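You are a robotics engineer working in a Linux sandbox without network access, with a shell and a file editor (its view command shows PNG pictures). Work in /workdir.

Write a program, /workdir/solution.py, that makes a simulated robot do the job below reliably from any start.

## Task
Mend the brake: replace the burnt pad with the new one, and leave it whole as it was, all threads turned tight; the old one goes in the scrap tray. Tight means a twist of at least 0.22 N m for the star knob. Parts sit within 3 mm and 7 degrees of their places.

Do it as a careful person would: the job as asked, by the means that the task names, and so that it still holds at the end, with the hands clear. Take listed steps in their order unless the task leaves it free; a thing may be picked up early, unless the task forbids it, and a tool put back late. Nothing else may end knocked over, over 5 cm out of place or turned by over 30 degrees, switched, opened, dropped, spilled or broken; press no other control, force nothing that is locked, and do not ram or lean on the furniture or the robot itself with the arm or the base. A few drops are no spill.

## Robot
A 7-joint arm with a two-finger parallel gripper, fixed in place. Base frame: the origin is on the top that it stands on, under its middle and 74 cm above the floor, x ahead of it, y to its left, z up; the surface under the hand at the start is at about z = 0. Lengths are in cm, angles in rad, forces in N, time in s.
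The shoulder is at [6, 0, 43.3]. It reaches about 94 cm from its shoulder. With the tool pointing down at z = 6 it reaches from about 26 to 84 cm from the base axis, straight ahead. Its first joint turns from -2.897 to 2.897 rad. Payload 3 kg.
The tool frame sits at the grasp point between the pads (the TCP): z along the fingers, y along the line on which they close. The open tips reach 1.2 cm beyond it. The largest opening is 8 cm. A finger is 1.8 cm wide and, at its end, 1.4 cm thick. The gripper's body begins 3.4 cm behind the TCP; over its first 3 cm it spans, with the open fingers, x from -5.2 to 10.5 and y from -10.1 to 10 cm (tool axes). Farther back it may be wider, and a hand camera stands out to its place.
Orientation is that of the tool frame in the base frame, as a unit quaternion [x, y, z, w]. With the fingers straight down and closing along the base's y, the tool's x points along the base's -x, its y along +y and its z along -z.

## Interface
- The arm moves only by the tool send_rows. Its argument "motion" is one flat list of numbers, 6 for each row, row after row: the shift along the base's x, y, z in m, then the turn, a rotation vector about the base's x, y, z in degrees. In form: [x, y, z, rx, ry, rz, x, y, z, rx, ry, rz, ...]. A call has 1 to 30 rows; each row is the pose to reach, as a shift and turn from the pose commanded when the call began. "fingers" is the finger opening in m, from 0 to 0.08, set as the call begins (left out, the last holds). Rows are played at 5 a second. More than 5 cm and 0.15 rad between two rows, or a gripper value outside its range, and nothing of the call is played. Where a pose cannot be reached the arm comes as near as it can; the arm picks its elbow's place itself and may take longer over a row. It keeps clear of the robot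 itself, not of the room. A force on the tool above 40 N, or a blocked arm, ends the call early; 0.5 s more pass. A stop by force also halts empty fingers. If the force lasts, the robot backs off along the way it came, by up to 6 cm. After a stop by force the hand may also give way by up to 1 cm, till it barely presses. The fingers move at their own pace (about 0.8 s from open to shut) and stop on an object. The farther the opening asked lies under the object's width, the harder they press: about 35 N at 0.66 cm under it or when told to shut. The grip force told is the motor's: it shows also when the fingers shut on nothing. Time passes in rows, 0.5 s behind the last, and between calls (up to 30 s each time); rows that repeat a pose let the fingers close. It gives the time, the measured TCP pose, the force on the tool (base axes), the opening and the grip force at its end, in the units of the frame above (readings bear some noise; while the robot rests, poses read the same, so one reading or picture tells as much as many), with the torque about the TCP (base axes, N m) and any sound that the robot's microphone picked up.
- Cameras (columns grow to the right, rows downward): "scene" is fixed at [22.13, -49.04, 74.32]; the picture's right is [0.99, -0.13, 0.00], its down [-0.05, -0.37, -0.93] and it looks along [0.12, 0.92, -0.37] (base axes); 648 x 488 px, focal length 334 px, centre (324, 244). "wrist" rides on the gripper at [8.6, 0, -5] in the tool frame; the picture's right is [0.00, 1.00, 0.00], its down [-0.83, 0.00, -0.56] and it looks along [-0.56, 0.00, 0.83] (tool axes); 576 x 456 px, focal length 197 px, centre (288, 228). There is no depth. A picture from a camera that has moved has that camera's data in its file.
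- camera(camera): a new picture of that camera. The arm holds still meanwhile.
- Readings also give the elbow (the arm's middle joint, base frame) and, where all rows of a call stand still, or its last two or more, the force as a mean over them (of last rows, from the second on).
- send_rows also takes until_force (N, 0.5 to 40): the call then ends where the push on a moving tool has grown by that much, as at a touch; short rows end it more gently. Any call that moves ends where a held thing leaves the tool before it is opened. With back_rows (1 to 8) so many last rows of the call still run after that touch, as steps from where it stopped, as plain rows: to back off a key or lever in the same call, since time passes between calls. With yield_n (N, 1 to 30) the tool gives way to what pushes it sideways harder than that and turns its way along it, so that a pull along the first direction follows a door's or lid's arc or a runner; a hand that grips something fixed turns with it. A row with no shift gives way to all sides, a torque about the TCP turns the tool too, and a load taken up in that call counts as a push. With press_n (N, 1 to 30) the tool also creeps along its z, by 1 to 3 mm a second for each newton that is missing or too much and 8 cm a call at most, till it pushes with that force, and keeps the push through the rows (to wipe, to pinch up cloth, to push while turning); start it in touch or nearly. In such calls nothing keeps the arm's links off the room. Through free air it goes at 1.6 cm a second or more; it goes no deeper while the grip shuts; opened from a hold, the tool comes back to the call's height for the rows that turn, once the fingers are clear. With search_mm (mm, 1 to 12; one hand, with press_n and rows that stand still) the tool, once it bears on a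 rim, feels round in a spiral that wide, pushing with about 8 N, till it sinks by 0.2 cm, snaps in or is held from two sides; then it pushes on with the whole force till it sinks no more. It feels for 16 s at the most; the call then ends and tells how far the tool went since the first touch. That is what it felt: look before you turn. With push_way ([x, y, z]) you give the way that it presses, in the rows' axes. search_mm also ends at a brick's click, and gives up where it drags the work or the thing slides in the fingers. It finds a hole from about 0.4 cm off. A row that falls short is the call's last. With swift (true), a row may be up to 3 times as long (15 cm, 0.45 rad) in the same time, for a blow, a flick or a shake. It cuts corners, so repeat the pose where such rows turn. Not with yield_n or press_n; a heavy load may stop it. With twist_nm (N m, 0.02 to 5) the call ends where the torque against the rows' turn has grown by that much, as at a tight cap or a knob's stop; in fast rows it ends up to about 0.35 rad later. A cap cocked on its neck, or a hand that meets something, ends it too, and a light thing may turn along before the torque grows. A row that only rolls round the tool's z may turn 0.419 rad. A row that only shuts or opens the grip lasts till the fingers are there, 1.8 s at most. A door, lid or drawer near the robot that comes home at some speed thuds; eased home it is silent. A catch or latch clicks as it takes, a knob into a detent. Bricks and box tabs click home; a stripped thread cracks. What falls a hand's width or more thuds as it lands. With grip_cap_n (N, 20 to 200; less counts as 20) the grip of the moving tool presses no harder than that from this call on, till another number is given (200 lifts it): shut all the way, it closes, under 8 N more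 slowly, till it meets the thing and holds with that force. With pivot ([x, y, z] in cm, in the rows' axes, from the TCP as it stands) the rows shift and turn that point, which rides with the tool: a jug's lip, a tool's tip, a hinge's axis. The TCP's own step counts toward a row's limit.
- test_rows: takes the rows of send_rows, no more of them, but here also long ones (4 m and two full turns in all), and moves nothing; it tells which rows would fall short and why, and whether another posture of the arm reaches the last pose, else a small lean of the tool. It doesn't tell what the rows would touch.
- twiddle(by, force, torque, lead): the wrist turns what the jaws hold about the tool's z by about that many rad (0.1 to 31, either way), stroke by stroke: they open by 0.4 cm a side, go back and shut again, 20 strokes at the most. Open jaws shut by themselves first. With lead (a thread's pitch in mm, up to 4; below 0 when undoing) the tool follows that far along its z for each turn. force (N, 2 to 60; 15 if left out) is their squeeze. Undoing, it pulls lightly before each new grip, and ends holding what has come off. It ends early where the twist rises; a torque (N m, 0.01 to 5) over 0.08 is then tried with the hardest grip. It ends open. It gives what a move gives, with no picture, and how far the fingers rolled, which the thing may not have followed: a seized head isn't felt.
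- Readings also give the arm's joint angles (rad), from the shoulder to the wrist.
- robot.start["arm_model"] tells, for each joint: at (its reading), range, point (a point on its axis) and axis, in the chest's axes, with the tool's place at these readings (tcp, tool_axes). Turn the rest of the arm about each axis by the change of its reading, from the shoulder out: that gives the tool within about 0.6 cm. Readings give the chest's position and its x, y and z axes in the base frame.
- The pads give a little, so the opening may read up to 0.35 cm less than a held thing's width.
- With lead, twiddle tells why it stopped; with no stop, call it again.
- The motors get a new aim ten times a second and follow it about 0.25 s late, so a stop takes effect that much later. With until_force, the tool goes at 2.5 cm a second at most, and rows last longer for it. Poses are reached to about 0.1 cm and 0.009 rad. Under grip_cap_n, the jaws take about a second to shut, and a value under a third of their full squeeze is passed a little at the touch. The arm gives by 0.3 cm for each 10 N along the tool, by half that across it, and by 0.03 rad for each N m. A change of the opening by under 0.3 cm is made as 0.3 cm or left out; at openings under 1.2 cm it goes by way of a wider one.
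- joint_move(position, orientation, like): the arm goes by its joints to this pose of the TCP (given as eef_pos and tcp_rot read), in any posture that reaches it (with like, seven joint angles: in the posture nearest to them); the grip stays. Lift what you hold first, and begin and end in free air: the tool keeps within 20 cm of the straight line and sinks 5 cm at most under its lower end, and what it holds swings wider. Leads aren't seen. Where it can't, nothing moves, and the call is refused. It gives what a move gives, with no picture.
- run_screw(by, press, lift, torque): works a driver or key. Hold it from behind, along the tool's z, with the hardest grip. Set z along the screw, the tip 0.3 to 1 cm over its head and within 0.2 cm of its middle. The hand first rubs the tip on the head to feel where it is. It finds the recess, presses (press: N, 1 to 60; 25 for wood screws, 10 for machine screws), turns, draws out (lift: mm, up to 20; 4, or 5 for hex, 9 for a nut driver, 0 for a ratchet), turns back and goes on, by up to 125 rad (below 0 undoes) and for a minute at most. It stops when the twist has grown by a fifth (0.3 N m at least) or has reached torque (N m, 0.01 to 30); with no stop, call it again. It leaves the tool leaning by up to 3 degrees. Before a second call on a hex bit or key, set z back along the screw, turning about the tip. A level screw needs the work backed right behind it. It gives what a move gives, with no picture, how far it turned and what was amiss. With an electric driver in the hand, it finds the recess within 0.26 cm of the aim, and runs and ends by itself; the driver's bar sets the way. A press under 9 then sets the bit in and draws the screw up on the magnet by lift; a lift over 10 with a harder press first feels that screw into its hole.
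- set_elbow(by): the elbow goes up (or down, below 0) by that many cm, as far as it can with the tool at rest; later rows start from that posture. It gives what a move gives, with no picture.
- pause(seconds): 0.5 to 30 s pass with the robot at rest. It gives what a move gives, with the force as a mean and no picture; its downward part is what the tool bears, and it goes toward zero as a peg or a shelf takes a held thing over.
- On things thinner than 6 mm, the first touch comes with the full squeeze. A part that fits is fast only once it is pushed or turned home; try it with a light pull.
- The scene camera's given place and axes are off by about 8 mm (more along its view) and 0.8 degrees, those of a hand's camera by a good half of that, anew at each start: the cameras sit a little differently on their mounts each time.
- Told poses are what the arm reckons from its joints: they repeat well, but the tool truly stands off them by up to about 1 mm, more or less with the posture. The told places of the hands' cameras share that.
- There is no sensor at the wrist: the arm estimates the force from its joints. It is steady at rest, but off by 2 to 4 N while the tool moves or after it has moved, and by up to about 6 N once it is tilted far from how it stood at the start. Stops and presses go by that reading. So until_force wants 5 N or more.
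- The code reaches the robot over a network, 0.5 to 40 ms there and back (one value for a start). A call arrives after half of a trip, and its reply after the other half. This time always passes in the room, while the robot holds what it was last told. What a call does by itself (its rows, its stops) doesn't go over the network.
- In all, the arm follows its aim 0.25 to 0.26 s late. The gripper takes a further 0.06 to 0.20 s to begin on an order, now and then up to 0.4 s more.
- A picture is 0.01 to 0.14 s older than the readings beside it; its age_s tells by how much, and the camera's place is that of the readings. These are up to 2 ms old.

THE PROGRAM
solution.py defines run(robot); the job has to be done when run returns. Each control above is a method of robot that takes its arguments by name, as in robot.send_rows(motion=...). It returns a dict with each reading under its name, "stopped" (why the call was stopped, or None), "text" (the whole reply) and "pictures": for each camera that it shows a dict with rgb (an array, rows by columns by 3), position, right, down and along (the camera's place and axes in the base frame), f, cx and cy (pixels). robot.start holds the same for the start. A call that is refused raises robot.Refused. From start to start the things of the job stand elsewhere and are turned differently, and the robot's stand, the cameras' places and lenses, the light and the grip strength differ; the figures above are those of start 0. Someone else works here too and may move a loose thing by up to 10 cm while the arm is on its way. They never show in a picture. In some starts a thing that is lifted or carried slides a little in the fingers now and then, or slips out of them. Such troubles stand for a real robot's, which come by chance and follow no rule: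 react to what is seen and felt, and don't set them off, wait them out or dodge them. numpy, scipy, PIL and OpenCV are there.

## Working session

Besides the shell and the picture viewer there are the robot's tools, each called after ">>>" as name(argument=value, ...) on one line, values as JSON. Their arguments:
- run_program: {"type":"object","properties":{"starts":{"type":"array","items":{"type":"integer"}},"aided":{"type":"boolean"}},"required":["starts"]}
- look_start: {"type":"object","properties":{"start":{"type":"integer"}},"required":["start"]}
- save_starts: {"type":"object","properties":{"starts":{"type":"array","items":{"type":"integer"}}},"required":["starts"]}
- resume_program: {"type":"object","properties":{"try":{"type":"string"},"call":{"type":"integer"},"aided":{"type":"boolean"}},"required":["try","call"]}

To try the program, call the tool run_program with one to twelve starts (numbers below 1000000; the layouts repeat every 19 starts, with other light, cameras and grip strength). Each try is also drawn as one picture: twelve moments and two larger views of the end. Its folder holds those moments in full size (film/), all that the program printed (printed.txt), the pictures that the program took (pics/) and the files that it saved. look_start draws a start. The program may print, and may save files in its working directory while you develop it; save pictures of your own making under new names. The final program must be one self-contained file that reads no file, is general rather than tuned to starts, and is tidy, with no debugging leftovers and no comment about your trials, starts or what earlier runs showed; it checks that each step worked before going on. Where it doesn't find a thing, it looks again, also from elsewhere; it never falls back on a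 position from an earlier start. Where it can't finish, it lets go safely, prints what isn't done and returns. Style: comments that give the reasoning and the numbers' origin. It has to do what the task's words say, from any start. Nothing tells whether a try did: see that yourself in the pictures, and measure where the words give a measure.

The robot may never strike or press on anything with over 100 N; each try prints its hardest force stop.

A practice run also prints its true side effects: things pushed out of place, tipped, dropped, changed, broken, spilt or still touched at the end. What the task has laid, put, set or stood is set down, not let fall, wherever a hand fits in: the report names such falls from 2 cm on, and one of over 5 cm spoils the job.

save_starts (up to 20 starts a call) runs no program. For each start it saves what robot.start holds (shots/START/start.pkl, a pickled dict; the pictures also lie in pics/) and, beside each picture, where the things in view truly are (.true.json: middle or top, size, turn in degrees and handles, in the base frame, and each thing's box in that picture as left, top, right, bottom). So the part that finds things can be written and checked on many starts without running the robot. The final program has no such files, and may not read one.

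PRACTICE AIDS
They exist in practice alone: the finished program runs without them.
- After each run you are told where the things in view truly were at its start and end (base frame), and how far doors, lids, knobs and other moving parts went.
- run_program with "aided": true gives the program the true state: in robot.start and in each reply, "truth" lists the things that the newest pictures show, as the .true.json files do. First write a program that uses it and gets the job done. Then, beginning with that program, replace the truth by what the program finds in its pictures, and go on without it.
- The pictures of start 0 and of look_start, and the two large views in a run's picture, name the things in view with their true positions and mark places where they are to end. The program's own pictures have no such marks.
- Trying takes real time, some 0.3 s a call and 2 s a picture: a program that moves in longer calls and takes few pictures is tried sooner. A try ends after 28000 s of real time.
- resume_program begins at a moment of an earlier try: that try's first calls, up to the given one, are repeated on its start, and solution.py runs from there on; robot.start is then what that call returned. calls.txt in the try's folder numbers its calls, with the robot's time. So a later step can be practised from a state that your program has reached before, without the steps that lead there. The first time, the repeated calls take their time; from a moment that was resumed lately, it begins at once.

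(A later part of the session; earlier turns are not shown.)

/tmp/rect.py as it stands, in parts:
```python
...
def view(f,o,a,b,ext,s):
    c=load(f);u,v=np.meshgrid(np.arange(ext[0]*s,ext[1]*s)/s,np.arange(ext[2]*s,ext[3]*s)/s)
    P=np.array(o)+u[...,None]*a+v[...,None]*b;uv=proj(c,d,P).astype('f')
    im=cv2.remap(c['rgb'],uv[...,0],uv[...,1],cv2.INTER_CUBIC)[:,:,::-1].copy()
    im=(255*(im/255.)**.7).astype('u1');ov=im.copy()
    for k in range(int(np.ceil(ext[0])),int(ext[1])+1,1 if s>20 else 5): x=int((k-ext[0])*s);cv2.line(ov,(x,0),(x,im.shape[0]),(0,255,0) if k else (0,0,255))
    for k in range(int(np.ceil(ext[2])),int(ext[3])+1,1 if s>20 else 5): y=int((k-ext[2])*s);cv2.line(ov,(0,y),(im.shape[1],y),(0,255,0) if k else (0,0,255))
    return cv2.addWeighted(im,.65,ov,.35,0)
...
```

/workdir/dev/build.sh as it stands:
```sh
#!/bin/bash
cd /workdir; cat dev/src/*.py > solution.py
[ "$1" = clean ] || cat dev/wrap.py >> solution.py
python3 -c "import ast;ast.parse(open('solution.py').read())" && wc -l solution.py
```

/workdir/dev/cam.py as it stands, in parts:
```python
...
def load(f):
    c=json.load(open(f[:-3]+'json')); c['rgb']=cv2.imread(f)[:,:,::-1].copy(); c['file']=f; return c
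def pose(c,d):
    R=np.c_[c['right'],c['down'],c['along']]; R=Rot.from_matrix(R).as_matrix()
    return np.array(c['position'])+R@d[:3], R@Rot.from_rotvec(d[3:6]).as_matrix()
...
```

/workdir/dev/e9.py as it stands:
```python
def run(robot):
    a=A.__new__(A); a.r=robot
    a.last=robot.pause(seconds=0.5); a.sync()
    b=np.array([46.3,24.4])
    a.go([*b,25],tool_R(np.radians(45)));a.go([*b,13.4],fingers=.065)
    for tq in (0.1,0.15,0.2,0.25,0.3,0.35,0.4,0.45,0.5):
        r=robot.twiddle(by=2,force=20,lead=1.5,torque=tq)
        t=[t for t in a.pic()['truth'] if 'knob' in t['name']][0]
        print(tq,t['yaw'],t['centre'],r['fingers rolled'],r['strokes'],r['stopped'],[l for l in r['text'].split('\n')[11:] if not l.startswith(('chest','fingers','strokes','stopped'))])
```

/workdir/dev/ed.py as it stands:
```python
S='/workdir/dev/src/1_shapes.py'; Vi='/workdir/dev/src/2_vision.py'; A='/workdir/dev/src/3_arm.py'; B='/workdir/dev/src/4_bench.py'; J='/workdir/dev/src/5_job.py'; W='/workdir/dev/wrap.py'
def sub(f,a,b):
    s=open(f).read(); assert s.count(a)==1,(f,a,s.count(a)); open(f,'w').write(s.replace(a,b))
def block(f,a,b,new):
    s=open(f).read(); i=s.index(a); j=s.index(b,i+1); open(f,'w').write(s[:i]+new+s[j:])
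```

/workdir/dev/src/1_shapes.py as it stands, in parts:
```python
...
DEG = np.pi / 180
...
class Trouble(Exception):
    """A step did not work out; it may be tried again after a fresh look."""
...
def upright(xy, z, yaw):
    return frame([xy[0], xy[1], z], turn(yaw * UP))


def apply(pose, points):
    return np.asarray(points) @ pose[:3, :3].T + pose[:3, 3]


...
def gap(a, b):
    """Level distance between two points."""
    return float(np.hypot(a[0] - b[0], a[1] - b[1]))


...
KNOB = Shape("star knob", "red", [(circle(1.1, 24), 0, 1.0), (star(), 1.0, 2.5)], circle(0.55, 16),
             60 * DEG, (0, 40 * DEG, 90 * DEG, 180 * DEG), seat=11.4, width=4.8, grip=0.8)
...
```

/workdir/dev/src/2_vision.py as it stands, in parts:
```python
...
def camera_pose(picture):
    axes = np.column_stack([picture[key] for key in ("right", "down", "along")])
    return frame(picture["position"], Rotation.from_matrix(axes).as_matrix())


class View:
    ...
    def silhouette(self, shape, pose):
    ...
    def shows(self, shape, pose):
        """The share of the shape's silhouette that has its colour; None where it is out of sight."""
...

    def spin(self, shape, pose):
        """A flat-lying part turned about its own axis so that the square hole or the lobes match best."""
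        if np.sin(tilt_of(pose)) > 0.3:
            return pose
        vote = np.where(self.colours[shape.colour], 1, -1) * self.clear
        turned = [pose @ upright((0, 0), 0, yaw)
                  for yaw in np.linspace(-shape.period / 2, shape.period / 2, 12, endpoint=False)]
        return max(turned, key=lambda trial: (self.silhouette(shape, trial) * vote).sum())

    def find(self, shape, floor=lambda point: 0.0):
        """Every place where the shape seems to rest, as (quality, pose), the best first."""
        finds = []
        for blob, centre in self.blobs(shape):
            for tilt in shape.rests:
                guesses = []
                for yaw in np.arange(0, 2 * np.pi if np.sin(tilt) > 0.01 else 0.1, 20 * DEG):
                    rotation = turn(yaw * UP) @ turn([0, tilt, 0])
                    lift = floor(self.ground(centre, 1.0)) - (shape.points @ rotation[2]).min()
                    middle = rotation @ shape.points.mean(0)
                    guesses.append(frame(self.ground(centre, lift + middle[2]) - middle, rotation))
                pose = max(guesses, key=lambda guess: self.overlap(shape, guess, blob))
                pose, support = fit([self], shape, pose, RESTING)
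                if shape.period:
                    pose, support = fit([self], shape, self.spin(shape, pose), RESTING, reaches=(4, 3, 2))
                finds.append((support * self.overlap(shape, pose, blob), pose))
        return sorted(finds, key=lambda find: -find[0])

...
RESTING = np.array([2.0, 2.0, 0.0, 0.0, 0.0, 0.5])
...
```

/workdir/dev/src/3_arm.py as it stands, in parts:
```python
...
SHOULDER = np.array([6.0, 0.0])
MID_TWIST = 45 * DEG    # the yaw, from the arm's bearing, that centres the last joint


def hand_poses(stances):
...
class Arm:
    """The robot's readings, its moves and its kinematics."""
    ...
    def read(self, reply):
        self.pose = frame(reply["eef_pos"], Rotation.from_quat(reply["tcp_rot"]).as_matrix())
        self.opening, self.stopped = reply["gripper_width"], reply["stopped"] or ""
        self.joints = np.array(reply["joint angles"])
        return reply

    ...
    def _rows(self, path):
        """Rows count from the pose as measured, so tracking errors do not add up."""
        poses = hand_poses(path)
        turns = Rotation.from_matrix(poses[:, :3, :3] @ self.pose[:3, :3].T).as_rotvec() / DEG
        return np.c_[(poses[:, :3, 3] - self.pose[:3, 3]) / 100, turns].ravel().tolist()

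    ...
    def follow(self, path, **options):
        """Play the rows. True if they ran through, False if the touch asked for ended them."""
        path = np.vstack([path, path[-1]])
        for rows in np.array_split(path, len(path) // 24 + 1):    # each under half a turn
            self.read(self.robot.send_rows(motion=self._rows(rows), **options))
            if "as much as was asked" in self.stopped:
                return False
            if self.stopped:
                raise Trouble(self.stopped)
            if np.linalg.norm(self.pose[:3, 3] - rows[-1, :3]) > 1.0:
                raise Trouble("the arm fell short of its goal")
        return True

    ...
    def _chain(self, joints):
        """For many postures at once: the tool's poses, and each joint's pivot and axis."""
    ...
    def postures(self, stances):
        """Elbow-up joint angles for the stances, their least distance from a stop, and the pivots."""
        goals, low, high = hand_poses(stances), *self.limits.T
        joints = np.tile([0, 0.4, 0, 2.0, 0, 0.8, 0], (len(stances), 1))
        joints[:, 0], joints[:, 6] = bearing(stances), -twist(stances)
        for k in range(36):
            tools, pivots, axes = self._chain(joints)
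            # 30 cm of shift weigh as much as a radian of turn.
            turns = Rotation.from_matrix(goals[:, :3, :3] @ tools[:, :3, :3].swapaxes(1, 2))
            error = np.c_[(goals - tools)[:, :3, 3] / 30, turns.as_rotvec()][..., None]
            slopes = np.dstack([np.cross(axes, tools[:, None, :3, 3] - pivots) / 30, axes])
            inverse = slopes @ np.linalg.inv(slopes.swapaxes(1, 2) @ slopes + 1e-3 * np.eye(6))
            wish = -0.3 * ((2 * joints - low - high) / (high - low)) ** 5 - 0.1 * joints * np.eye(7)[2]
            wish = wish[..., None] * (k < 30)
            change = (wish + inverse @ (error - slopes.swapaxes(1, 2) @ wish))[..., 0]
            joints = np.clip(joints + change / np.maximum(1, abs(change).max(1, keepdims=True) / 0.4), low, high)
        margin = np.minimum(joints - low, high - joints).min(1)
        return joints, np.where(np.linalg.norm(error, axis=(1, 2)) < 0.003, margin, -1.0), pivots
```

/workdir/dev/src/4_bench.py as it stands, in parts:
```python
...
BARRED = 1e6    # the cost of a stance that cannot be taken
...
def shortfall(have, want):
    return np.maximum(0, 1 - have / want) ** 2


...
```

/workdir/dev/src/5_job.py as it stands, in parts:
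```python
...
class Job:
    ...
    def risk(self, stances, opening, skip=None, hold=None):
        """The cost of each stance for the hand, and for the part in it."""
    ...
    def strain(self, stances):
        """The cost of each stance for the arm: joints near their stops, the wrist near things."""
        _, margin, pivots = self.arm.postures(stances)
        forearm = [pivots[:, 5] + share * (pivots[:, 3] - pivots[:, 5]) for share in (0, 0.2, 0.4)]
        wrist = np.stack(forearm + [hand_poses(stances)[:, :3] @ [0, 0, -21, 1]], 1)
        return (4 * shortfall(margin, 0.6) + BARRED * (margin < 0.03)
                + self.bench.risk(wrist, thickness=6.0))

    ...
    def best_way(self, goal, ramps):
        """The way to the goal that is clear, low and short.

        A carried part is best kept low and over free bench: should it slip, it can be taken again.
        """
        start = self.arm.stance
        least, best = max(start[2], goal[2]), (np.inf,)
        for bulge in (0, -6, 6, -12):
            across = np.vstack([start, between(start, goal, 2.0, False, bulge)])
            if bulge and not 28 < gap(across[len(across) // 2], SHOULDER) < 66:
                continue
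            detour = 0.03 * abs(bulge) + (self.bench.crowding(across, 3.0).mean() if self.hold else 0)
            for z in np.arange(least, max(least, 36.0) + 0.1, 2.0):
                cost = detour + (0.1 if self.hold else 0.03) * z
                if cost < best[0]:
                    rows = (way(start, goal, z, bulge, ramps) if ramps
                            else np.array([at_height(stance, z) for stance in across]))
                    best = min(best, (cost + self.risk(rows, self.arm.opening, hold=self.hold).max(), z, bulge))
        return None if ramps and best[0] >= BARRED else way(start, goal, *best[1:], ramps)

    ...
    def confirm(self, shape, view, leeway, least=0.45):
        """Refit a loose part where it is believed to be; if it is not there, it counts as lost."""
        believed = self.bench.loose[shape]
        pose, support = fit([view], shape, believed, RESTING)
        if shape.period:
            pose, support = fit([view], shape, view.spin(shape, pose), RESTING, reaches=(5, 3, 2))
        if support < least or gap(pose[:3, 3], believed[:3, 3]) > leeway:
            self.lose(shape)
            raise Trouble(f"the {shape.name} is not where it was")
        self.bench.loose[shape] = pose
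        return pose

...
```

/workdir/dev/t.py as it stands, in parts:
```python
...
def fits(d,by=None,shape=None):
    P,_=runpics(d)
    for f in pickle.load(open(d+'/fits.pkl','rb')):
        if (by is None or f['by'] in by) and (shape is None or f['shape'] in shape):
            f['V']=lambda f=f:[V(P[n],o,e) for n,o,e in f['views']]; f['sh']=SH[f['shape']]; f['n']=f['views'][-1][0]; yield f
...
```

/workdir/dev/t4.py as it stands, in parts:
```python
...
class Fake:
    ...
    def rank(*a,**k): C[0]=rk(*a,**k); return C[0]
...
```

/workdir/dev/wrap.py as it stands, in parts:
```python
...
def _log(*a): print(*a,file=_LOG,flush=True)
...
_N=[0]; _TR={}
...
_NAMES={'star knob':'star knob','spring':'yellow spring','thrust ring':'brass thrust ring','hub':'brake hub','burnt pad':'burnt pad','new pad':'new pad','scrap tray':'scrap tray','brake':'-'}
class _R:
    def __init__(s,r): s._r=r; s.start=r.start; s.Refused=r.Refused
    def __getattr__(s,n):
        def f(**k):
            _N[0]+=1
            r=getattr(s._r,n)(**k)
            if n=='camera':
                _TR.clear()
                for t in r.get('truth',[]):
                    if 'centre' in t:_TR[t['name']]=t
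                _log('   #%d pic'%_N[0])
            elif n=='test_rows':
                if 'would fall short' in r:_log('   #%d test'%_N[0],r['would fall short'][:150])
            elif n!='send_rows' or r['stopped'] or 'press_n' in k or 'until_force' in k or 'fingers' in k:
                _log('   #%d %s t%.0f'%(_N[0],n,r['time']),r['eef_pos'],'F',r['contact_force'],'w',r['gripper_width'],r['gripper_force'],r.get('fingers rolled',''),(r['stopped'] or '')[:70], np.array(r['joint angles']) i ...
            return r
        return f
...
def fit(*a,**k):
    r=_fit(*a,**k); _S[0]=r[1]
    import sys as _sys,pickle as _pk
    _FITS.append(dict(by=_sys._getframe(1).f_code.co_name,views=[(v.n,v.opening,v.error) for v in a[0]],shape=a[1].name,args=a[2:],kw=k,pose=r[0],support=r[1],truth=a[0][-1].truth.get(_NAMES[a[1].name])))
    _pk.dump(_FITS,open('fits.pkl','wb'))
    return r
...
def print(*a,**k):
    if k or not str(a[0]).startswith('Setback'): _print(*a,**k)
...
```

View /tmp/a.png

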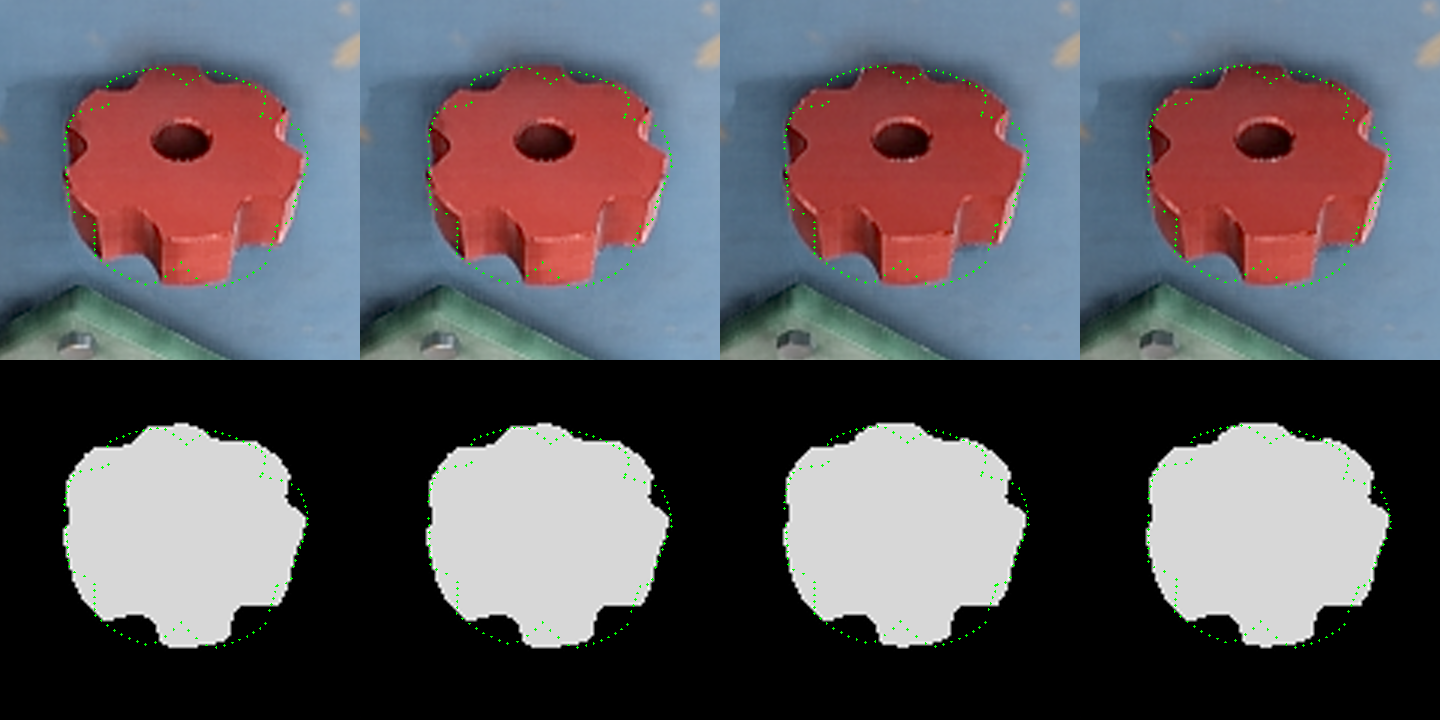

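```bash
cd /workdir; grep -n -B8 -A3 'forearm' runs/038_start39/log.txt | cut -c1-150 | head -14; cat > solution.py <<'E'
import numpy as np
def run(robot):
    print(robot.start['text'])
    robot.camera(camera='scene'); robot.camera(camera='wrist')
E
cat dev/t4.py | head -30; python3 -c "
import pickle;s=pickle.load(open('shots/1/start.pkl','rb'));print(s['arm_model'])"
```

```text
160-   #186 send_rows t496 [33.42, 62.16, 2.03] F [1.5, 0.9, -1.0] w 7.77 0.1   
161-   #187 send_rows t498 [33.48, 62.44, 1.93] F [1.6, 0.7, -1.3] w 7.77 0.0   
162-   #188 send_rows t499 [33.35, 62.54, 1.9] F [2.2, 0.8, -1.4] w 7.77 0.1   
163-   lower 0.31
164-TROUBLE the hand met something on its way to the new pad (last support 0.84)
165-recover
166-   #189 pause t501 [33.35, 62.54, 1.9] F [2.3, 0.7, -1.4] w 7.77 0.1   
167-   #190 send_rows t502 [33.35, 62.54, 1.89] F [2.3, 0.8, -1.5] w 7.77 0.0   
168:   #191 send_rows t503 [33.42, 62.42, 1.97] F [2.4, 2.2, -1.4] w 7.77 0.1  stopped in row 3: the arm was blocked (forearm on something outside);  
169:TROUBLE stopped in row 3: the arm was blocked (forearm on something outside); the commanded pose is now the measured one (last support 0.84)
170-retrieve new pad
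171-search new pad
172-   #192 send_rows t504 [33.4, 62.42, 1.97] F [2.2, 1.4, -1.8] w 7.77 0.0   
exec(open('/workdir/dev/t.py').read())
class Fake:
    def __init__(s,n): s.start=pickle.load(open(f'/workdir/shots/{n}/start.pkl','rb'))
    def test_rows(s,**k): return {}
def st(s): return '(%.0f,%.0f) r%.0f tw%.0f p%.0f'%(s[0],s[1],gap(s,SHOULDER),twist(s)/DEG,s[4]/DEG)
def setup(s):
    d=glob.glob(f'runs/01[89]_start{s}')[0]
    views=[V(f,8,np.load(f'/tmp/cal{s}.npy')) for f in sorted(glob.glob(d+'/pics/*wrist.png'))[2:]]
    j=Job(Fake(s)); j.bench.plate=max((v.scan(PLATE) for v in views[2:3]+views[4:]+views[:1]),key=lambda f:f[0])[1]
    j.find_tray(views); j.bench.map(views)
    j.bench.loose[NEW_PAD]=j.sightings(NEW_PAD,views,j.bench.plate[:3,3])[0][1]; j.bench.map(views)
    j.choose_work_yaw(); return j
if __name__=='__main__':
  L=[]
  for s in range(19):
    t0=time.time(); j=setup(s); out=[]
    rk=j.rank; C=[0]
    def rank(*a,**k): C[0]=rk(*a,**k); return C[0]
    j.rank=rank; j.choose_work_yaw()
    out.append('W tw%.0f c%.1f'%(twist(np.r_[j.bench.plate[:3,3],j.work_yaw,0])/DEG,C[0].min()))
    im=np.dstack([np.uint8(np.clip(j.bench.room*5+60,0,255))*(j.bench.room>0)]*3).copy()
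    for sh in (KNOB,SPRING,RING,HUB,OLD_PAD):
        g=grip_stance(sh,j.bench.seat(sh),j.work_yaw,0 if sh is KNOB else SLANT)
        j.hold=Hold(sh,np.linalg.inv(hand_poses(g))@j.bench.seat(sh)); j.bench.stack.remove(sh); j.arm.pose=hand_poses(at_height(g,18)); j.arm.opening=sh.width
        p=j.parking(); j.bench.loose[sh]=hand_poses(p)@j.hold.pose; out.append(st(p)+' c%.1f'%C[0].min()); j.hold=None
        cv2.line(im,tuple(np.int32(p[:2]+130)),tuple(np.int32(p[:2]+130+8*heading(p[3])[:2])),(255,0,0),1)
    o,dl=j.grip_options(NEW_PAD,[SLANT]); c=rk(o,dl,7.8,NEW_PAD); out.append('\n     pad '+st(o[c.argmin()][1])+' c%.1f'%c.min())
    for pitch in (-20,-10,0,10,20,30):
        h=Hold(OLD_PAD,np.linalg.inv(hand_poses(grip_stance(OLD_PAD,np.eye(4),0,pitch*DEG)))); o=j.tray_options([h]); c=rk(o,0.,6.5,hold=h)
        out.append('p%d tw%.0f c%.1f'%(pitch,twist(o[c.argmin()][1])/DEG,min(c.min(),99)))
{'at': [1.00863, -0.49899, 0.01484, 2.59461, 0.00855, 1.04598, 1.01683], 'range': [[-2.86234, 2.86234], [-1.72788, 1.72788], [-2.86234, 2.86234], [0.10472, 3.03687], [-2.86234, 2.86234], [-0.57596, 3.12414], [-3.64774, 2.07694]], 'point': [[6.0, 0.0, 0.0], [6.0, 0.0, 0.0], [-2.06, -12.79, 27.75], [1.7, -6.6, 31.7], [21.27, 25.23, 19.6], [21.27, 25.23, 19.6], [25.9, 32.72, 8.9]], 'axis': [[0.0, 0.0, 1.0], [-0.8461, 0.5331, 0.0], [-0.2551, -0.4048, 0.8781], [-0.8529, 0.522, -0.0071], [0.4548, 0.7363, -0.5011], [-0.8507, 0.5257, 0.0003], [-0.0003, 0.0001, -1.0]], 'slides': [False, False, False, False, False, False, False], 'tcp': [25.89, 32.72, -1.1], 'tool_axes': [[-1.0, -0.0004, 0.0003], [-0.0004, 1.0, 0.0001], [-0.0003, 0.0001, -1.0]]}
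```

>>> resume_program(try="038_start39", call=189, aided=true)

```text
start 39: the program ran to its end; ended at 501 s after 2 calls; force stops 0; side effects: none; picture: runs/039_start39/film.png
truly, at the start (base frame, cm): new pad middle [33.8, 62.3, 0.5], turned 151.0 degrees; brake hub middle [20.5, 45.0, 5.6], turned -90.0 degrees; brass thrust ring middle [20.5, 45.0, 7.7], turned -90.0 degrees; yellow spring middle [20.5, 45.0, 9.8], turned -90.0 degrees; star knob middle [20.5, 45.0, 12.6], turned -90.0 degrees; burnt pad middle [20.5, 45.0, 3.4], turned -90.0 degrees; scrap tray top [25.0, 18.0, 0.3], turned 90.0 degrees
truly, at the end (base frame, cm): new pad middle [33.8, 62.3, 0.5], turned 151.0 degrees; brake hub middle [47.0, 22.0, 1.7], turned -90.0 degrees; yellow spring middle [40.2, 33.0, 1.6], turned -90.0 degrees; star knob middle [6.6, 46.9, 1.3], turned -76.0 degrees; burnt pad middle [25.6, 18.1, 0.9], turned -173.0 degrees; scrap tray top [25.0, 18.0, 0.3], turned 90.0 degrees; leaflet middle [52.3, 72.5, 13.3], turned -94.0 degrees
time: 501.0
eef_pos: [33.37, 62.55, 1.92]
tcp_rot: [0.907, 0.1, 0.406, -0.046]
contact_force: [2.3, 0.7, -1.4]
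mean force: [2.25, 0.73, -1.46]
wrist_torque: [-0.12, 0.03, 0.02]
gripper_width: 7.77
gripper_force: 0.0
joint angles: [1.365, 1.101, -0.138, 1.55, -1.496, 0.607, -0.696]
elbow: [13.58, 31.0, 50.3]
the forearm leant on something, up to 24 N
chest position: [0.01, -0.02, 43.3]
chest axes: [[1.0, 0.0, 0.0002], [0.0, 1.0, 0.0003], [-0.0002, -0.0003, 1.0]]
```

```bash
cd /workdir; ls runs/039_start39/pics | tail -5; cat > dev/t24.py <<'E'
exec(open('/workdir/dev/t4.py').read().split('def setup')[0])
a=Arm(Fake(1)); j=np.array([[1.365, 1.101, -0.138, 1.55, -1.496, 0.607, -0.696]])
T,p,ax=a._chain(j); print(T[0,:3,3]); print(p[0]); print(ax[0])
jj,m,pp=a.postures(np.array([[33.48,62.46,1.59,-168*DEG,48*DEG]])); print(jj,m); print(pp[0])
f=sorted(glob.glob('runs/039_start39/pics/*scene.png'),key=lambda f:int(os.path.basename(f).split('_')[0]))[-1]
c=load(f); im=c['rgb'][:,:,::-1].copy()
P=camera_pose(c); pr=lambda x:((np.asarray(x)-P[:3,3])@P[:3,:3]); u=pr([20.5,45,12.7]); u=u[:2]/u[2]*c['f']+[c['cx'],c['cy']]; print(u)
x,y=np.int32(u); cv2.imwrite('/tmp/a.png',cv2.resize(im[max(y-80,0):y+70,max(x-90,0):x+90],None,fx=5,fy=5,interpolation=cv2.INTER_CUBIC))
E
python3 dev/t24.py; grep -l "leant" runs/*/printed.txt runs/*/log.txt
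```

```text
214_scene.json
214_scene.png
215_wrist.json
215_wrist.png
[33.27 62.54  1.81]
[[ 6.    0.   43.29]
 [ 6.    0.   43.29]
 [11.75 27.59 57.59]
 [13.62 30.98 50.31]
 [23.9  54.58 20.64]
 [23.9  54.58 20.64]
 [26.01 60.88  8.48]]
[[ 0.    0.    1.  ]
 [-0.98  0.2  -0.  ]
 [ 0.18  0.87  0.45]
 [-0.96  0.26 -0.12]
 [ 0.23  0.43 -0.87]
 [-0.25 -0.84 -0.48]
 [ 0.73  0.17 -0.67]]
[[ 1.51  1.14 -0.32  1.55 -1.32  0.5  -0.73]] [0.59]
[[ 6.    0.   43.29]
 [ 6.    0.   43.29]
 [ 7.66 28.65 56.53]
 [10.47 31.77 49.43]
 [23.94 54.43 20.31]
 [23.94 54.43 20.31]
 [26.21 60.91  8.28]]
[451.   248.78]
runs/039_start39/printed.txt
```

View /tmp/a.png

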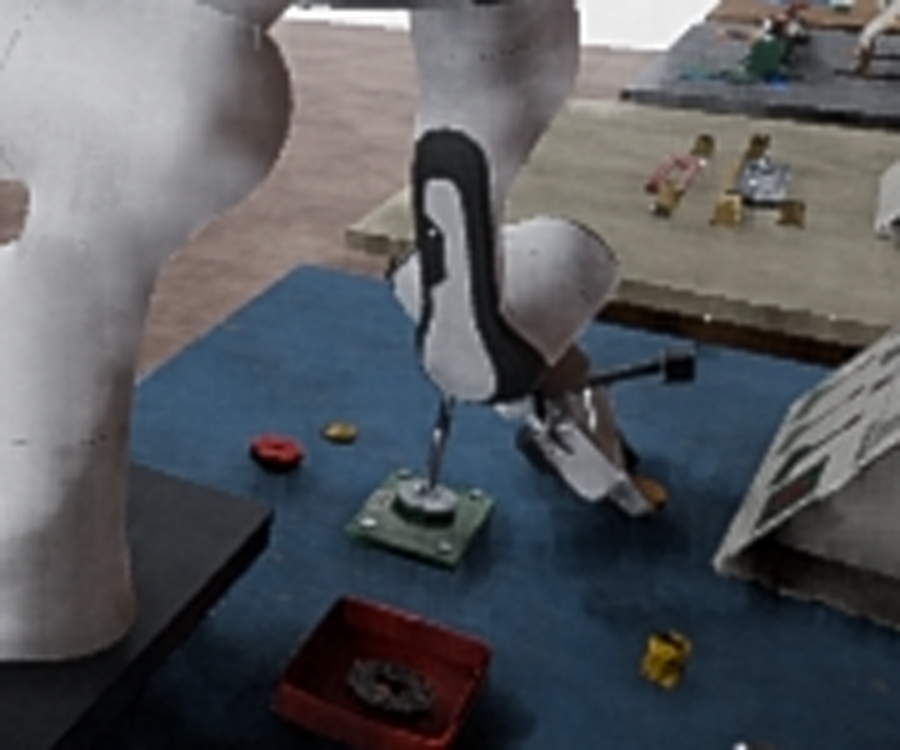

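```bash
cd /workdir; cat > /tmp/e.py <<'E'
exec(open('/workdir/dev/ed.py').read())
sub(A,'''        """Elbow-up joint angles for the stances, their least distance from a stop, and the pivots."""''',
'''        """For the elbow-up posture at each stance: the joints' least distance from a stop, and the
        middles of balls of radius WRIST_RADIUS that cover the forearm's lower half and the wrist.
        """''')
sub(A,'''        return joints, np.where(np.linalg.norm(error, axis=(1, 2)) < 0.003, margin, -1.0), pivots
''','''        # The forearm carries the wrist on a cheek, which stands 13 cm out along the sixth axis.
        wrist, forearm = pivots[:, 5], pivots[:, 3] - pivots[:, 5]
        balls = [wrist + share * forearm + out * axes[:, 5]
                 for share, cheek in ((0, 8), (0.2, 7), (0.4, 5)) for out in (0, cheek)]
        return (np.where(np.linalg.norm(error, axis=(1, 2)) < 0.003, margin, -1.0),
                np.stack(balls + [goals[:, :3] @ [0, 0, -21, 1]], 1))
''')
sub(A,'''MID_TWIST = 45 * DEG    # the yaw, from the arm's bearing, that centres the last joint
''','''MID_TWIST = 45 * DEG    # the yaw, from the arm's bearing, that centres the last joint
WRIST_RADIUS = 6.0
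''')
sub(A,'''            self.read(self.robot.send_rows(motion=self._rows(rows), **options))
            if "as much''','''            if "leant on" in self.read(self.robot.send_rows(motion=self._rows(rows), **options))["text"]:
                raise Trouble("the arm touched something")
            if "as much''')
block(J,'''        _, margin, pivots = self.arm.postures(stances)''','''    def rank(''','''        margin, balls = self.arm.postures(stances)
        return (4 * shortfall(margin, 0.6) + BARRED * (margin < 0.03)
                + self.bench.risk(balls, thickness=WRIST_RADIUS))

''')
sub(J,'''                    best = min(best, (cost + self.risk(rows, self.arm.opening, hold=self.hold).max(), z, bulge))
''','''                    cost += self.risk(rows, self.arm.opening, hold=self.hold).max()
                if cost < best[0]:
                    cost += self.bench.risk(self.arm.postures(rows)[1], thickness=WRIST_RADIUS).max()
                    best = min(best, (cost, z, bulge))
''')
block(Vi,'''    def spin(self''','''    def find(self''','''    def spin(self, shape, pose):
        """The part turned about its own axis so that the square hole or the lobes match best."""
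        vote = np.where(self.colours[shape.colour], 1, -1) * self.clear
        turned = [pose @ upright((0, 0), 0, yaw)
                  for yaw in np.linspace(-shape.period / 2, shape.period / 2, 12, endpoint=False)]
        for trial in turned:    # a toppled knob rolls on its lobes
            trial[2, 3] += apply(pose, shape.points)[:, 2].min() - apply(trial, shape.points)[:, 2].min()
        return max(turned, key=lambda trial: (self.silhouette(shape, trial) * vote).sum())

''')
sub(J,'''        if support < least or gap(pose[:3, 3], believed[:3, 3]) > leeway:
''','''        if (view.shows(shape, pose) or 0) > 0.9:    # its colour fills the outline: fewer edges will do
            least = min(least, 0.25)
        if support < least or gap(pose[:3, 3], believed[:3, 3]) > leeway:
''')
sub(W,'''            if n=='camera':
''','''            for l in r['text'].split('\\n'):
                if l.split(':')[0] not in _KNOWN and n!='test_rows': _log('   #%d NOTE'%_N[0],l[:150])
            if n=='camera':
''')
sub(W,'''class _R:''','''_KNOWN={'time','eef_pos','tcp_rot','contact_force','mean force','wrist_torque','gripper_width','gripper_force','joint angles','elbow','chest position','chest axes',"joints allow a turn about the tool's z of",'fingers rolled','the tool went since the first touch','stopped',''}
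class _R:''')
E
python3 /tmp/e.py; dev/build.sh; cat > dev/t25.py <<'E'
exec(open('/workdir/dev/t4.py').read().split('def setup')[0])
a=Arm(Fake(1)); t=time.time(); m,b=a.postures(np.array([[33.48,62.46,1.59,-168*DEG,48*DEG]]*20)); print(time.time()-t,m[0]); print(b[0], np.linalg.norm(b[0]-[20.5,45,12.7],axis=1))
F=list(fits('runs/038_start40',['confirm'],['star knob']))
for f in F[:8:2]:
    v=f['V']()[0]; p,s=fit([v],KNOB,v.spin(KNOB,f['pose']),RESTING,reaches=(5,3,2)); print(f['support'],s,apply(p,KNOB.middle),v.shows(KNOB,f['pose']),v.shows(KNOB,p))
E
python3 dev/t25.py
```

```text
1718 solution.py
0.015568017959594727 0.5895096504870236
[[23.94 54.43 20.31]
 [21.69 47.85 16.35]
 [21.25 49.89 26.13]
 [19.28 44.14 22.67]
 [18.55 45.36 31.96]
 [17.15 41.26 29.48]
 [18.21 59.22 15.64]] [12.59  4.78 14.32 10.08 19.36 17.52 14.7 ]
0.39 0.7244897959183674 [ 8.45 39.75  2.4 ] 0.9329826166514181 0.9785570694661604
0.3838383838383838 0.7551020408163265 [ 8.46 39.75  2.4 ] 0.936403008889902 0.9779804270462633
0.40816326530612246 0.7959183673469388 [ 8.47 39.77  2.4 ] 0.9330458465728552 0.9761325966850829
0.38 0.7755102040816326 [ 8.45 39.77  2.4 ] 0.9382857142857143 0.9823542550815278
```

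>>> run_program(starts=[39,40,41,49,50,51,52,53,54,55,56,57], aided=true)

```text
start 39: the program ran to its end; ended at 897 s after 334 calls; force stops 0; side effects: none; picture: runs/040_start39/film.png
truly, at the start (base frame, cm): new pad middle [33.8, 62.3, 0.5], turned 151.0 degrees; brake hub middle [20.5, 45.0, 5.6], turned -90.0 degrees; brass thrust ring middle [20.5, 45.0, 7.7], turned -90.0 degrees; yellow spring middle [20.5, 45.0, 9.8], turned -90.0 degrees; star knob middle [20.5, 45.0, 12.6], turned -90.0 degrees; burnt pad middle [20.5, 45.0, 3.4], turned -90.0 degrees; scrap tray top [25.0, 18.0, 0.3], turned 90.0 degrees
truly, at the end (base frame, cm): brake hub middle [20.5, 45.0, 5.6], turned -91.0 degrees; yellow spring middle [20.5, 45.1, 9.8], turned -90.0 degrees; star knob middle [20.5, 45.0, 12.6], turned -32.0 degrees; burnt pad middle [25.6, 18.0, 0.9], turned 157.0 degrees; scrap tray top [25.0, 18.0, 0.3], turned 90.0 degrees; scrap tray middle [25.0, 18.0, 1.5], turned -90.0 degrees; leaflet middle [52.3, 72.5, 13.3], turned -94.0 degrees
The brake is mended.

start 40: the program ran to its end; ended at 932 s after 356 calls; force stops 0; side effects: none; picture: runs/040_start40/film.png
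truly, at the start (base frame, cm): new pad middle [18.9, 65.8, 0.5], turned -72.0 degrees; brake hub middle [20.5, 50.0, 5.6], turned -90.0 degrees; brass thrust ring middle [20.5, 50.0, 7.7], turned -90.0 degrees; yellow spring middle [20.5, 50.0, 9.8], turned -90.0 degrees; star knob middle [20.5, 50.0, 12.6], turned -90.0 degrees; burnt pad middle [20.5, 50.0, 3.4], turned -90.0 degrees; scrap tray top [25.0, 23.0, 0.3], turned 90.0 degrees; trial roll middle [64.0, -5.0, 4.9], turned -60.0 degrees; scrap tray middle [25.0, 23.0, 1.5], turned -90.0 degrees
truly, at the end (base frame, cm): new pad middle [20.5, 50.0, 3.4], turned -89.0 degrees; brake hub middle [20.5, 50.0, 5.6], turned -90.0 degrees; brass thrust ring middle [20.5, 50.0, 7.7], turned -90.0 degrees; yellow spring middle [20.6, 50.0, 9.8], turned -90.0 degrees; star knob middle [20.5, 50.0, 12.6], turned -110.0 degrees; burnt pad middle [25.1, 23.0, 0.9], turned 126.0 degrees; scrap tray top [25.0, 23.0, 0.3], turned 90.0 degrees; scrap tray middle [25.0, 23.0, 1.5], turned -90.0 degrees; leaflet middle [54.3, 75.9, 13.3], turned -98.0 degrees
The brake is mended.

start 41: the program ran to its end; ended at 990 s after 346 calls; force stops 0; side effects: none; picture: runs/040_start41/film.png
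truly, at the start (base frame, cm): new pad middle [27.9, 44.3, 0.5], turned 109.0 degrees; brake hub middle [10.5, 50.0, 5.6], turned -90.0 degrees; brass thrust ring middle [10.5, 50.0, 7.7], turned -90.0 degrees; star knob middle [10.5, 50.0, 12.6], turned -90.0 degrees; burnt pad middle [10.5, 50.0, 3.4], turned -90.0 degrees; scrap tray top [15.0, 23.0, 0.3], turned 90.0 degrees; scrap tray middle [15.0, 23.0, 1.5], turned -90.0 degrees
truly, at the end (base frame, cm): star knob middle [10.5, 50.0, 12.6], turned -137.0 degrees; burnt pad middle [15.2, 26.1, 0.9], turned -157.0 degrees; scrap tray top [15.0, 23.1, 0.3], turned 90.0 degrees; leaflet middle [29.8, 85.1, 13.3], turned -91.0 degrees; scrap tray middle [15.0, 23.1, 1.5], turned -90.0 degrees
The brake is mended.

start 49: the program ran to its end; ended at 945 s after 363 calls; force stops 0; side effects: none; picture: runs/040_start49/film.png
truly, at the start (base frame, cm): new pad middle [66.9, -4.5, 0.5], turned -175.0 degrees; brake hub middle [45.0, -10.5, 5.6], turned -180.0 degrees; brass thrust ring middle [45.0, -10.5, 7.7], turned -180.0 degrees; yellow spring middle [45.0, -10.5, 9.8], turned -180.0 degrees; star knob middle [45.0, -10.5, 12.6], turned -180.0 degrees; burnt pad middle [45.0, -10.5, 3.4], turned -180.0 degrees; scrap tray top [18.0, -15.0, 0.3], turned 0.0 degrees; leaflet middle [63.2, -33.8, 13.3], turned 168.0 degrees
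truly, at the end (base frame, cm): new pad middle [45.0, -10.5, 3.4], turned -89.0 degrees; brake hub middle [44.9, -10.5, 5.6], turned -165.0 degrees; brass thrust ring middle [45.0, -10.5, 7.7], turned -180.0 degrees; yellow spring middle [45.0, -10.5, 9.8], turned -180.0 degrees; star knob middle [45.0, -10.5, 12.6], turned 150.0 degrees; burnt pad middle [18.7, -15.7, 0.9], turned 100.0 degrees; scrap tray top [18.0, -15.0, 0.3], turned 0.0 degrees; leaflet middle [63.2, -33.8, 13.3], turned 168.0 degrees; scrap tray middle [18.0, -15.0, 1.5], turned 180.0 degrees
The brake is mended.

start 50: the program ran to its end; ended at 889 s after 346 calls; force stops 0; side effects: none; picture: runs/040_start50/film.png
truly, at the start (base frame, cm): new pad middle [29.9, 48.6, 0.5], turned 122.0 degrees; brake hub middle [10.5, 50.0, 5.6], turned -90.0 degrees; brass thrust ring middle [10.5, 50.0, 7.7], turned -90.0 degrees; yellow spring middle [10.5, 50.0, 9.8], turned -90.0 degrees; star knob middle [10.5, 50.0, 12.6], turned -90.0 degrees; burnt pad middle [10.5, 50.0, 3.4], turned -90.0 degrees; scrap tray top [15.0, 23.0, 0.3], turned 90.0 degrees; scrap tray middle [15.0, 23.0, 1.5], turned -90.0 degrees
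truly, at the end (base frame, cm): brake hub middle [10.5, 50.0, 5.6], turned -90.0 degrees; yellow spring middle [10.5, 50.0, 9.8], turned -46.0 degrees; star knob middle [10.5, 50.0, 12.6], turned -145.0 degrees; burnt pad middle [15.7, 24.9, 0.9], turned 180.0 degrees; scrap tray top [15.0, 23.0, 0.3], turned 90.0 degrees; scrap tray middle [15.0, 23.0, 1.5], turned -90.0 degrees
The brake is mended.

start 51: the program ran to its end; ended at 886 s after 340 calls; force stops 0; side effects: none; picture: runs/040_start51/film.png
truly, at the start (base frame, cm): new pad middle [54.1, -9.8, 0.5], turned -31.0 degrees; brake hub middle [55.0, -20.5, 5.6], turned -180.0 degrees; brass thrust ring middle [55.0, -20.5, 7.7], turned -180.0 degrees; yellow spring middle [55.0, -20.5, 9.8], turned -180.0 degrees; star knob middle [55.0, -20.5, 12.6], turned -180.0 degrees; burnt pad middle [55.0, -20.5, 3.4], turned -180.0 degrees; scrap tray top [28.0, -25.0, 0.3], turned 0.0 degrees; scrap tray middle [28.0, -25.0, 1.5], turned 180.0 degrees; trial roll middle [0.0, -64.0, 4.9], turned -150.0 degrees
truly, at the end (base frame, cm): new pad middle [55.0, -20.5, 3.4], turned 1.0 degrees; brake hub middle [55.1, -20.5, 5.6], turned 31.0 degrees; brass thrust ring middle [55.0, -20.5, 7.7], turned -166.0 degrees; yellow spring middle [55.1, -20.5, 9.8], turned -179.0 degrees; star knob middle [55.0, -20.5, 12.6], turned -7.0 degrees; burnt pad middle [28.1, -24.9, 0.9], turned 133.0 degrees; scrap tray top [28.0, -25.0, 0.3], turned 0.0 degrees; leaflet middle [80.7, -50.5, 13.3], turned 163.0 degrees; scrap tray middle [28.0, -25.0, 1.5], turned -180.0 degrees
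The brake is mended.

start 52: the program ran to its end; ended at 890 s after 360 calls; force stops 0; side effects: none; picture: runs/040_start52/film.png
truly, at the start (base frame, cm): new pad middle [30.4, 18.6, 0.5], turned -138.0 degrees; brake hub middle [55.0, 15.5, 5.6], turned 0.0 degrees; brass thrust ring middle [55.0, 15.5, 7.7], turned 0.0 degrees; yellow spring middle [55.0, 15.5, 9.8], turned 0.0 degrees; star knob middle [55.0, 15.5, 12.6], turned 0.0 degrees; burnt pad middle [55.0, 15.5, 3.4], turned 0.0 degrees; scrap tray top [82.0, 20.0, 0.3], turned 180.0 degrees; leaflet middle [40.4, 50.2, 13.3], turned 18.0 degrees
truly, at the end (base frame, cm): new pad middle [55.0, 15.5, 3.4], turned -90.0 degrees; brake hub middle [55.0, 15.5, 5.6], turned -101.0 degrees; brass thrust ring middle [55.1, 15.5, 7.7], turned -21.0 degrees; yellow spring middle [55.1, 15.5, 9.8], turned -1.0 degrees; star knob middle [55.0, 15.5, 12.6], turned -24.0 degrees; burnt pad middle [81.9, 19.9, 0.9], turned -64.0 degrees; scrap tray top [82.0, 20.0, 0.3], turned 180.0 degrees; scrap tray middle [82.0, 20.0, 1.5], turned 0.0 degrees; leaflet middle [40.4, 50.2, 13.3], turned 18.0 degrees
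The brake is mended.

start 53: the program ran to its end; ended at 918 s after 334 calls; force stops 0; side effects: none; picture: runs/040_start53/film.png
truly, at the start (base frame, cm): new pad middle [23.5, 52.3, 0.5], turned -3.0 degrees; brake hub middle [10.5, 55.0, 5.6], turned -90.0 degrees; brass thrust ring middle [10.5, 55.0, 7.7], turned -90.0 degrees; yellow spring middle [10.5, 55.0, 9.8], turned -90.0 degrees; star knob middle [10.5, 55.0, 12.6], turned -90.0 degrees; burnt pad middle [10.5, 55.0, 3.4], turned -90.0 degrees; scrap tray top [15.0, 28.0, 0.3], turned 90.0 degrees; scrap tray middle [15.0, 28.0, 1.5], turned -90.0 degrees
truly, at the end (base frame, cm): new pad middle [10.5, 55.0, 3.4], turned 2.0 degrees; brake hub middle [10.5, 55.0, 5.6], turned -89.0 degrees; brass thrust ring middle [10.5, 55.0, 7.7], turned -89.0 degrees; yellow spring middle [10.5, 55.0, 9.8], turned -97.0 degrees; star knob middle [10.5, 55.0, 12.6], turned -144.0 degrees; burnt pad middle [15.7, 28.6, 0.9], turned 127.0 degrees; scrap tray top [15.0, 28.0, 0.3], turned 90.0 degrees; scrap tray middle [15.0, 28.0, 1.5], turned -90.0 degrees; leaflet middle [40.0, 83.3, 13.3], turned -79.0 degrees
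The brake is mended.

start 54: the program ran to its end; ended at 28 s after 91 calls; force stops 0; side effects: none; picture: runs/040_start54/film.png
truly, at the start (base frame, cm): new pad middle [19.2, 68.4, 0.5], turned -7.0 degrees; brake hub middle [15.5, 55.0, 5.6], turned -90.0 degrees; brass thrust ring middle [15.5, 55.0, 7.7], turned -90.0 degrees; yellow spring middle [15.5, 55.0, 9.8], turned -90.0 degrees; star knob middle [15.5, 55.0, 12.6], turned -90.0 degrees; burnt pad middle [15.5, 55.0, 3.4], turned -90.0 degrees; scrap tray top [20.0, 28.0, 0.3], turned 90.0 degrees
truly, at the end (base frame, cm): new pad middle [19.2, 68.4, 0.5], turned -7.0 degrees; brake hub middle [15.5, 55.0, 5.6], turned -90.0 degrees; brass thrust ring middle [15.5, 55.0, 7.7], turned -90.0 degrees; yellow spring middle [15.5, 55.0, 9.8], turned -90.0 degrees; star knob middle [15.5, 55.0, 12.6], turned -90.0 degrees; burnt pad middle [15.5, 55.0, 3.4], turned -90.0 degrees; scrap tray top [20.0, 28.0, 0.3], turned 90.0 degrees
Not done: the burnt pad is still on the brake

start 55: the program ran to its end; ended at 868 s after 328 calls; force stops 0; side effects: none; picture: runs/040_start55/film.png
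truly, at the start (base frame, cm): new pad middle [68.9, 33.1, 0.5], turned -164.0 degrees; brake hub middle [39.2, 24.4, 5.6], turned -135.0 degrees; brass thrust ring middle [39.2, 24.4, 7.7], turned -135.0 degrees; yellow spring middle [39.2, 24.4, 9.8], turned -135.0 degrees; star knob middle [39.2, 24.4, 12.6], turned -135.0 degrees; burnt pad middle [39.2, 24.4, 3.4], turned -135.0 degrees; scrap tray top [23.3, 2.1, 0.3], turned 45.0 degrees; leaflet middle [83.1, 14.7, 13.3], turned -126.0 degrees; scrap tray middle [23.3, 2.1, 1.5], turned -135.0 degrees
truly, at the end (base frame, cm): new pad middle [39.2, 24.4, 3.4], turned 135.0 degrees; brake hub middle [39.3, 24.4, 5.6], turned -134.0 degrees; yellow spring middle [39.2, 24.4, 9.8], turned -136.0 degrees; star knob middle [39.2, 24.4, 12.6], turned 168.0 degrees; burnt pad middle [23.9, 1.6, 0.9], turned 101.0 degrees; scrap tray top [23.3, 2.1, 0.3], turned 45.0 degrees; scrap tray middle [23.3, 2.1, 1.5], turned -135.0 degrees
The brake is mended.

start 56: the program ran to its end; ended at 877 s after 326 calls; force stops 0; side effects: none; picture: runs/040_start56/film.png
truly, at the start (base frame, cm): new pad middle [27.2, 73.1, 0.5], turned -112.0 degrees; brake hub middle [15.5, 55.0, 5.6], turned -90.0 degrees; brass thrust ring middle [15.5, 55.0, 7.7], turned -90.0 degrees; yellow spring middle [15.5, 55.0, 9.8], turned -90.0 degrees; star knob middle [15.5, 55.0, 12.6], turned -90.0 degrees; burnt pad middle [15.5, 55.0, 3.4], turned -90.0 degrees; scrap tray top [20.0, 28.0, 0.3], turned 90.0 degrees
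truly, at the end (base frame, cm): brake hub middle [15.5, 55.0, 5.6], turned -91.0 degrees; yellow spring middle [15.5, 55.0, 9.8], turned -90.0 degrees; star knob middle [15.5, 55.0, 12.6], turned -148.0 degrees; burnt pad middle [20.8, 28.1, 0.9], turned 149.0 degrees; scrap tray top [20.0, 28.0, 0.3], turned 90.0 degrees; scrap tray middle [20.0, 28.0, 1.5], turned -90.0 degrees; leaflet middle [48.9, 78.9, 13.3], turned -84.0 degrees
The brake is mended.

start 57: the program ran to its end; ended at 927 s after 367 calls; force stops 0; side effects: none; picture: runs/040_start57/film.png
truly, at the start (base frame, cm): new pad middle [28.4, 62.7, 0.5], turned 165.0 degrees; brake hub middle [15.5, 55.0, 5.6], turned -90.0 degrees; brass thrust ring middle [15.5, 55.0, 7.7], turned -90.0 degrees; yellow spring middle [15.5, 55.0, 9.8], turned -90.0 degrees; star knob middle [15.5, 55.0, 12.6], turned -90.0 degrees; burnt pad middle [15.5, 55.0, 3.4], turned -90.0 degrees; scrap tray top [20.0, 28.0, 0.3], turned 90.0 degrees
truly, at the end (base frame, cm): new pad middle [15.5, 55.0, 3.4], turned 0.0 degrees; brake hub middle [15.5, 55.0, 5.6], turned -90.0 degrees; brass thrust ring middle [15.4, 55.0, 7.7], turned -91.0 degrees; yellow spring middle [15.4, 55.0, 9.8], turned -89.0 degrees; star knob middle [15.5, 55.0, 12.6], turned -145.0 degrees; burnt pad middle [20.7, 28.0, 0.9], turned 30.0 degrees; scrap tray top [20.0, 28.0, 0.3], turned 90.0 degrees; scrap tray middle [20.0, 28.0, 1.5], turned -90.0 degrees
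The brake is mended.
```

```bash
cd /workdir; cut -c1-220 runs/040_start54/log.txt | head -24; grep -h NOTE runs/040_*/log.txt | sed 's/.*NOTE//' | sed 's/[-0-9.]\+/N/g' | sort | uniq -c | sort -rn | head -20; grep TROUBLE runs/040_*/log.txt | grep -v start54 | sed 's/; the commanded.*//' | cut -c1-130
```

```text
survey
   #2 test row 6, 7, 8, 9, 10, 11, 12, 13, 14, 15, 16, 17, 18, 19, 20, 21 (row 6: joint 2, 7 at its end (1 is at the shoulder); short by 0.6 cm and 0.017 rad; an
   #3 test row 6, 7, 8, 9, 10, 11, 12, 13, 14, 15, 16, 17, 18, 19, 20 (row 6: joint 2, 7 at its end (1 is at the shoulder); short by 1.7 cm and 0.07 rad; another
   #4 test row 9, 10, 11, 12, 13, 14, 15, 16, 17, 18, 19, 20, 21, 22, 23, 24, 25, 26, 27, 28, 29 (row 9: joint 2, 7 at its end (1 is at the shoulder); short by 0
   #5 test row 9, 10, 11, 12, 13, 14, 15, 16, 17, 18, 19, 20, 21, 22, 23, 24, 25, 26, 27, 28, 29 (row 9: joint 2, 7 at its end (1 is at the shoulder); short by 0
   #6 test row 9, 10, 11, 12, 13, 14, 15, 16, 17, 18, 19, 20, 21, 22, 23, 24, 25, 26, 27, 28, 29, 30 (row 9: joint 2, 7 at its end (1 is at the shoulder); short 
   #7 test row 9, 10, 11, 12, 13, 14, 15, 16, 17, 18, 19, 20, 21, 22, 23, 24, 25, 26, 27, 28, 29, 30 (row 9: joint 2, 7 at its end (1 is at the shoulder); short 
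   #8 test row 9, 10, 11, 12, 13, 14, 15, 16, 17, 18, 19, 20, 21, 22, 23, 24, 25, 26, 27, 28, 29, 30 (row 9: joint 2, 7 at its end (1 is at the shoulder); short 
   #9 test row 9, 10, 11, 12, 13, 14, 15, 16, 17, 18, 19, 20, 21, 22, 23, 24, 25, 26, 27, 28, 29, 30 (row 9: joint 2, 7 at its end (1 is at the shoulder); short 
   #10 test row 9, 10, 11, 12, 13, 14, 15, 16, 17, 18, 19, 20, 21, 22, 23, 24, 25, 26, 27, 28, 29, 30 (row 9: joint 2, 7 at its end (1 is at the shoulder); short 
   #11 test row 9, 10, 11, 12, 13, 14, 15, 16, 17, 18, 19, 20, 21, 22, 23, 24, 25, 26, 27, 28, 29, 30 (row 9: joint 2, 7 at its end (1 is at the shoulder); short 
   #12 test row 9, 10, 11, 12, 13, 14, 15, 16, 17, 18, 19, 20, 21, 22, 23, 24, 25, 26, 27, 28, 29, 30 (row 9: joint 2, 7 at its end (1 is at the shoulder); short 
   #13 test row 9, 10, 11, 12, 13, 14, 15, 16, 17, 18, 19, 20, 21, 22, 23, 24, 25, 26, 27, 28, 29, 30 (row 9: joint 2, 7 at its end (1 is at the shoulder); short 
   #14 test row 9, 10, 11, 12, 13, 14, 15, 16, 17, 18, 19, 20, 21, 22, 23, 24, 25, 26, 27, 28, 29, 30 (row 9: joint 2, 7 at its end (1 is at the shoulder); short 
   #15 test row 9, 10, 11, 12, 13, 14, 15, 16, 17, 18, 19, 20, 21, 22, 23, 24, 25, 26, 27, 28, 29, 30 (row 9: joint 2, 7 at its end (1 is at the shoulder); short 
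TROUBLE the brake was not found (last support 0.00)
recover
   #16 pause t3 [-21.54, 44.13, 40.13] F [0.1, 0.1, 0.0] w 8.0 0.0   
   #17 send_rows t4 [-21.54, 44.13, 40.13] F [0.2, -0.1, 0.1] w 8.0 0.0   
survey
   #20 test row 6, 7, 8, 9, 10, 11, 12, 13, 14, 15, 16, 17, 18, 19, 20, 21 (row 6: joint 2, 7 at its end (1 is at the shoulder); short by 0.6 cm and 0.017 rad; an
   #21 test row 6, 7, 8, 9, 10, 11, 12, 13, 14, 15, 16, 17, 18, 19, 20 (row 6: joint 2, 7 at its end (1 is at the shoulder); short by 1.7 cm and 0.07 rad; another
   #22 test row 9, 10, 11, 12, 13, 14, 15, 16, 17, 18, 19, 20, 21, 22, 23, 24, 25, 26, 27, 28, 29 (row 9: joint 2, 7 at its end (1 is at the shoulder); short by 0
   #23 test row 9, 10, 11, 12, 13, 14, 15, 16, 17, 18, 19, 20, 21, 22, 23, 24, 25, 26, 27, 28, 29 (row 9: joint 2, 7 at its end (1 is at the shoulder); short by 0
    542  taken
    123  stopped in row N: the force on the tool changed by as much as was asked; the commanded pose now lies on the row's line, as far along as the tool got
    119  out of reach, approached as far as the arm can: row N
     67  strokes: N
      8  stopped in row N: the held thing left the tool; the commanded pose is now the measured one
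      8  heard: thud
      5  stopped in row N: it sank and bears again, or is held from two sides; the commanded pose is now the measured one
runs/040_start40/log.txt:TROUBLE stopped in row 13: the held thing left the tool
runs/040_start49/log.txt:TROUBLE stopped in row 21: the held thing left the tool
runs/040_start50/log.txt:TROUBLE stopped in row 16: the held thing left the tool
runs/040_start52/log.txt:TROUBLE stopped in row 6: the held thing left the tool
runs/040_start52/log.txt:TROUBLE stopped in row 21: the held thing left the tool
runs/040_start52/log.txt:TROUBLE stopped in row 13: the held thing left the tool
runs/040_start53/log.txt:TROUBLE stopped in row 18: the held thing left the tool
runs/040_start57/log.txt:TROUBLE stopped in row 8: the held thing left the tool
```

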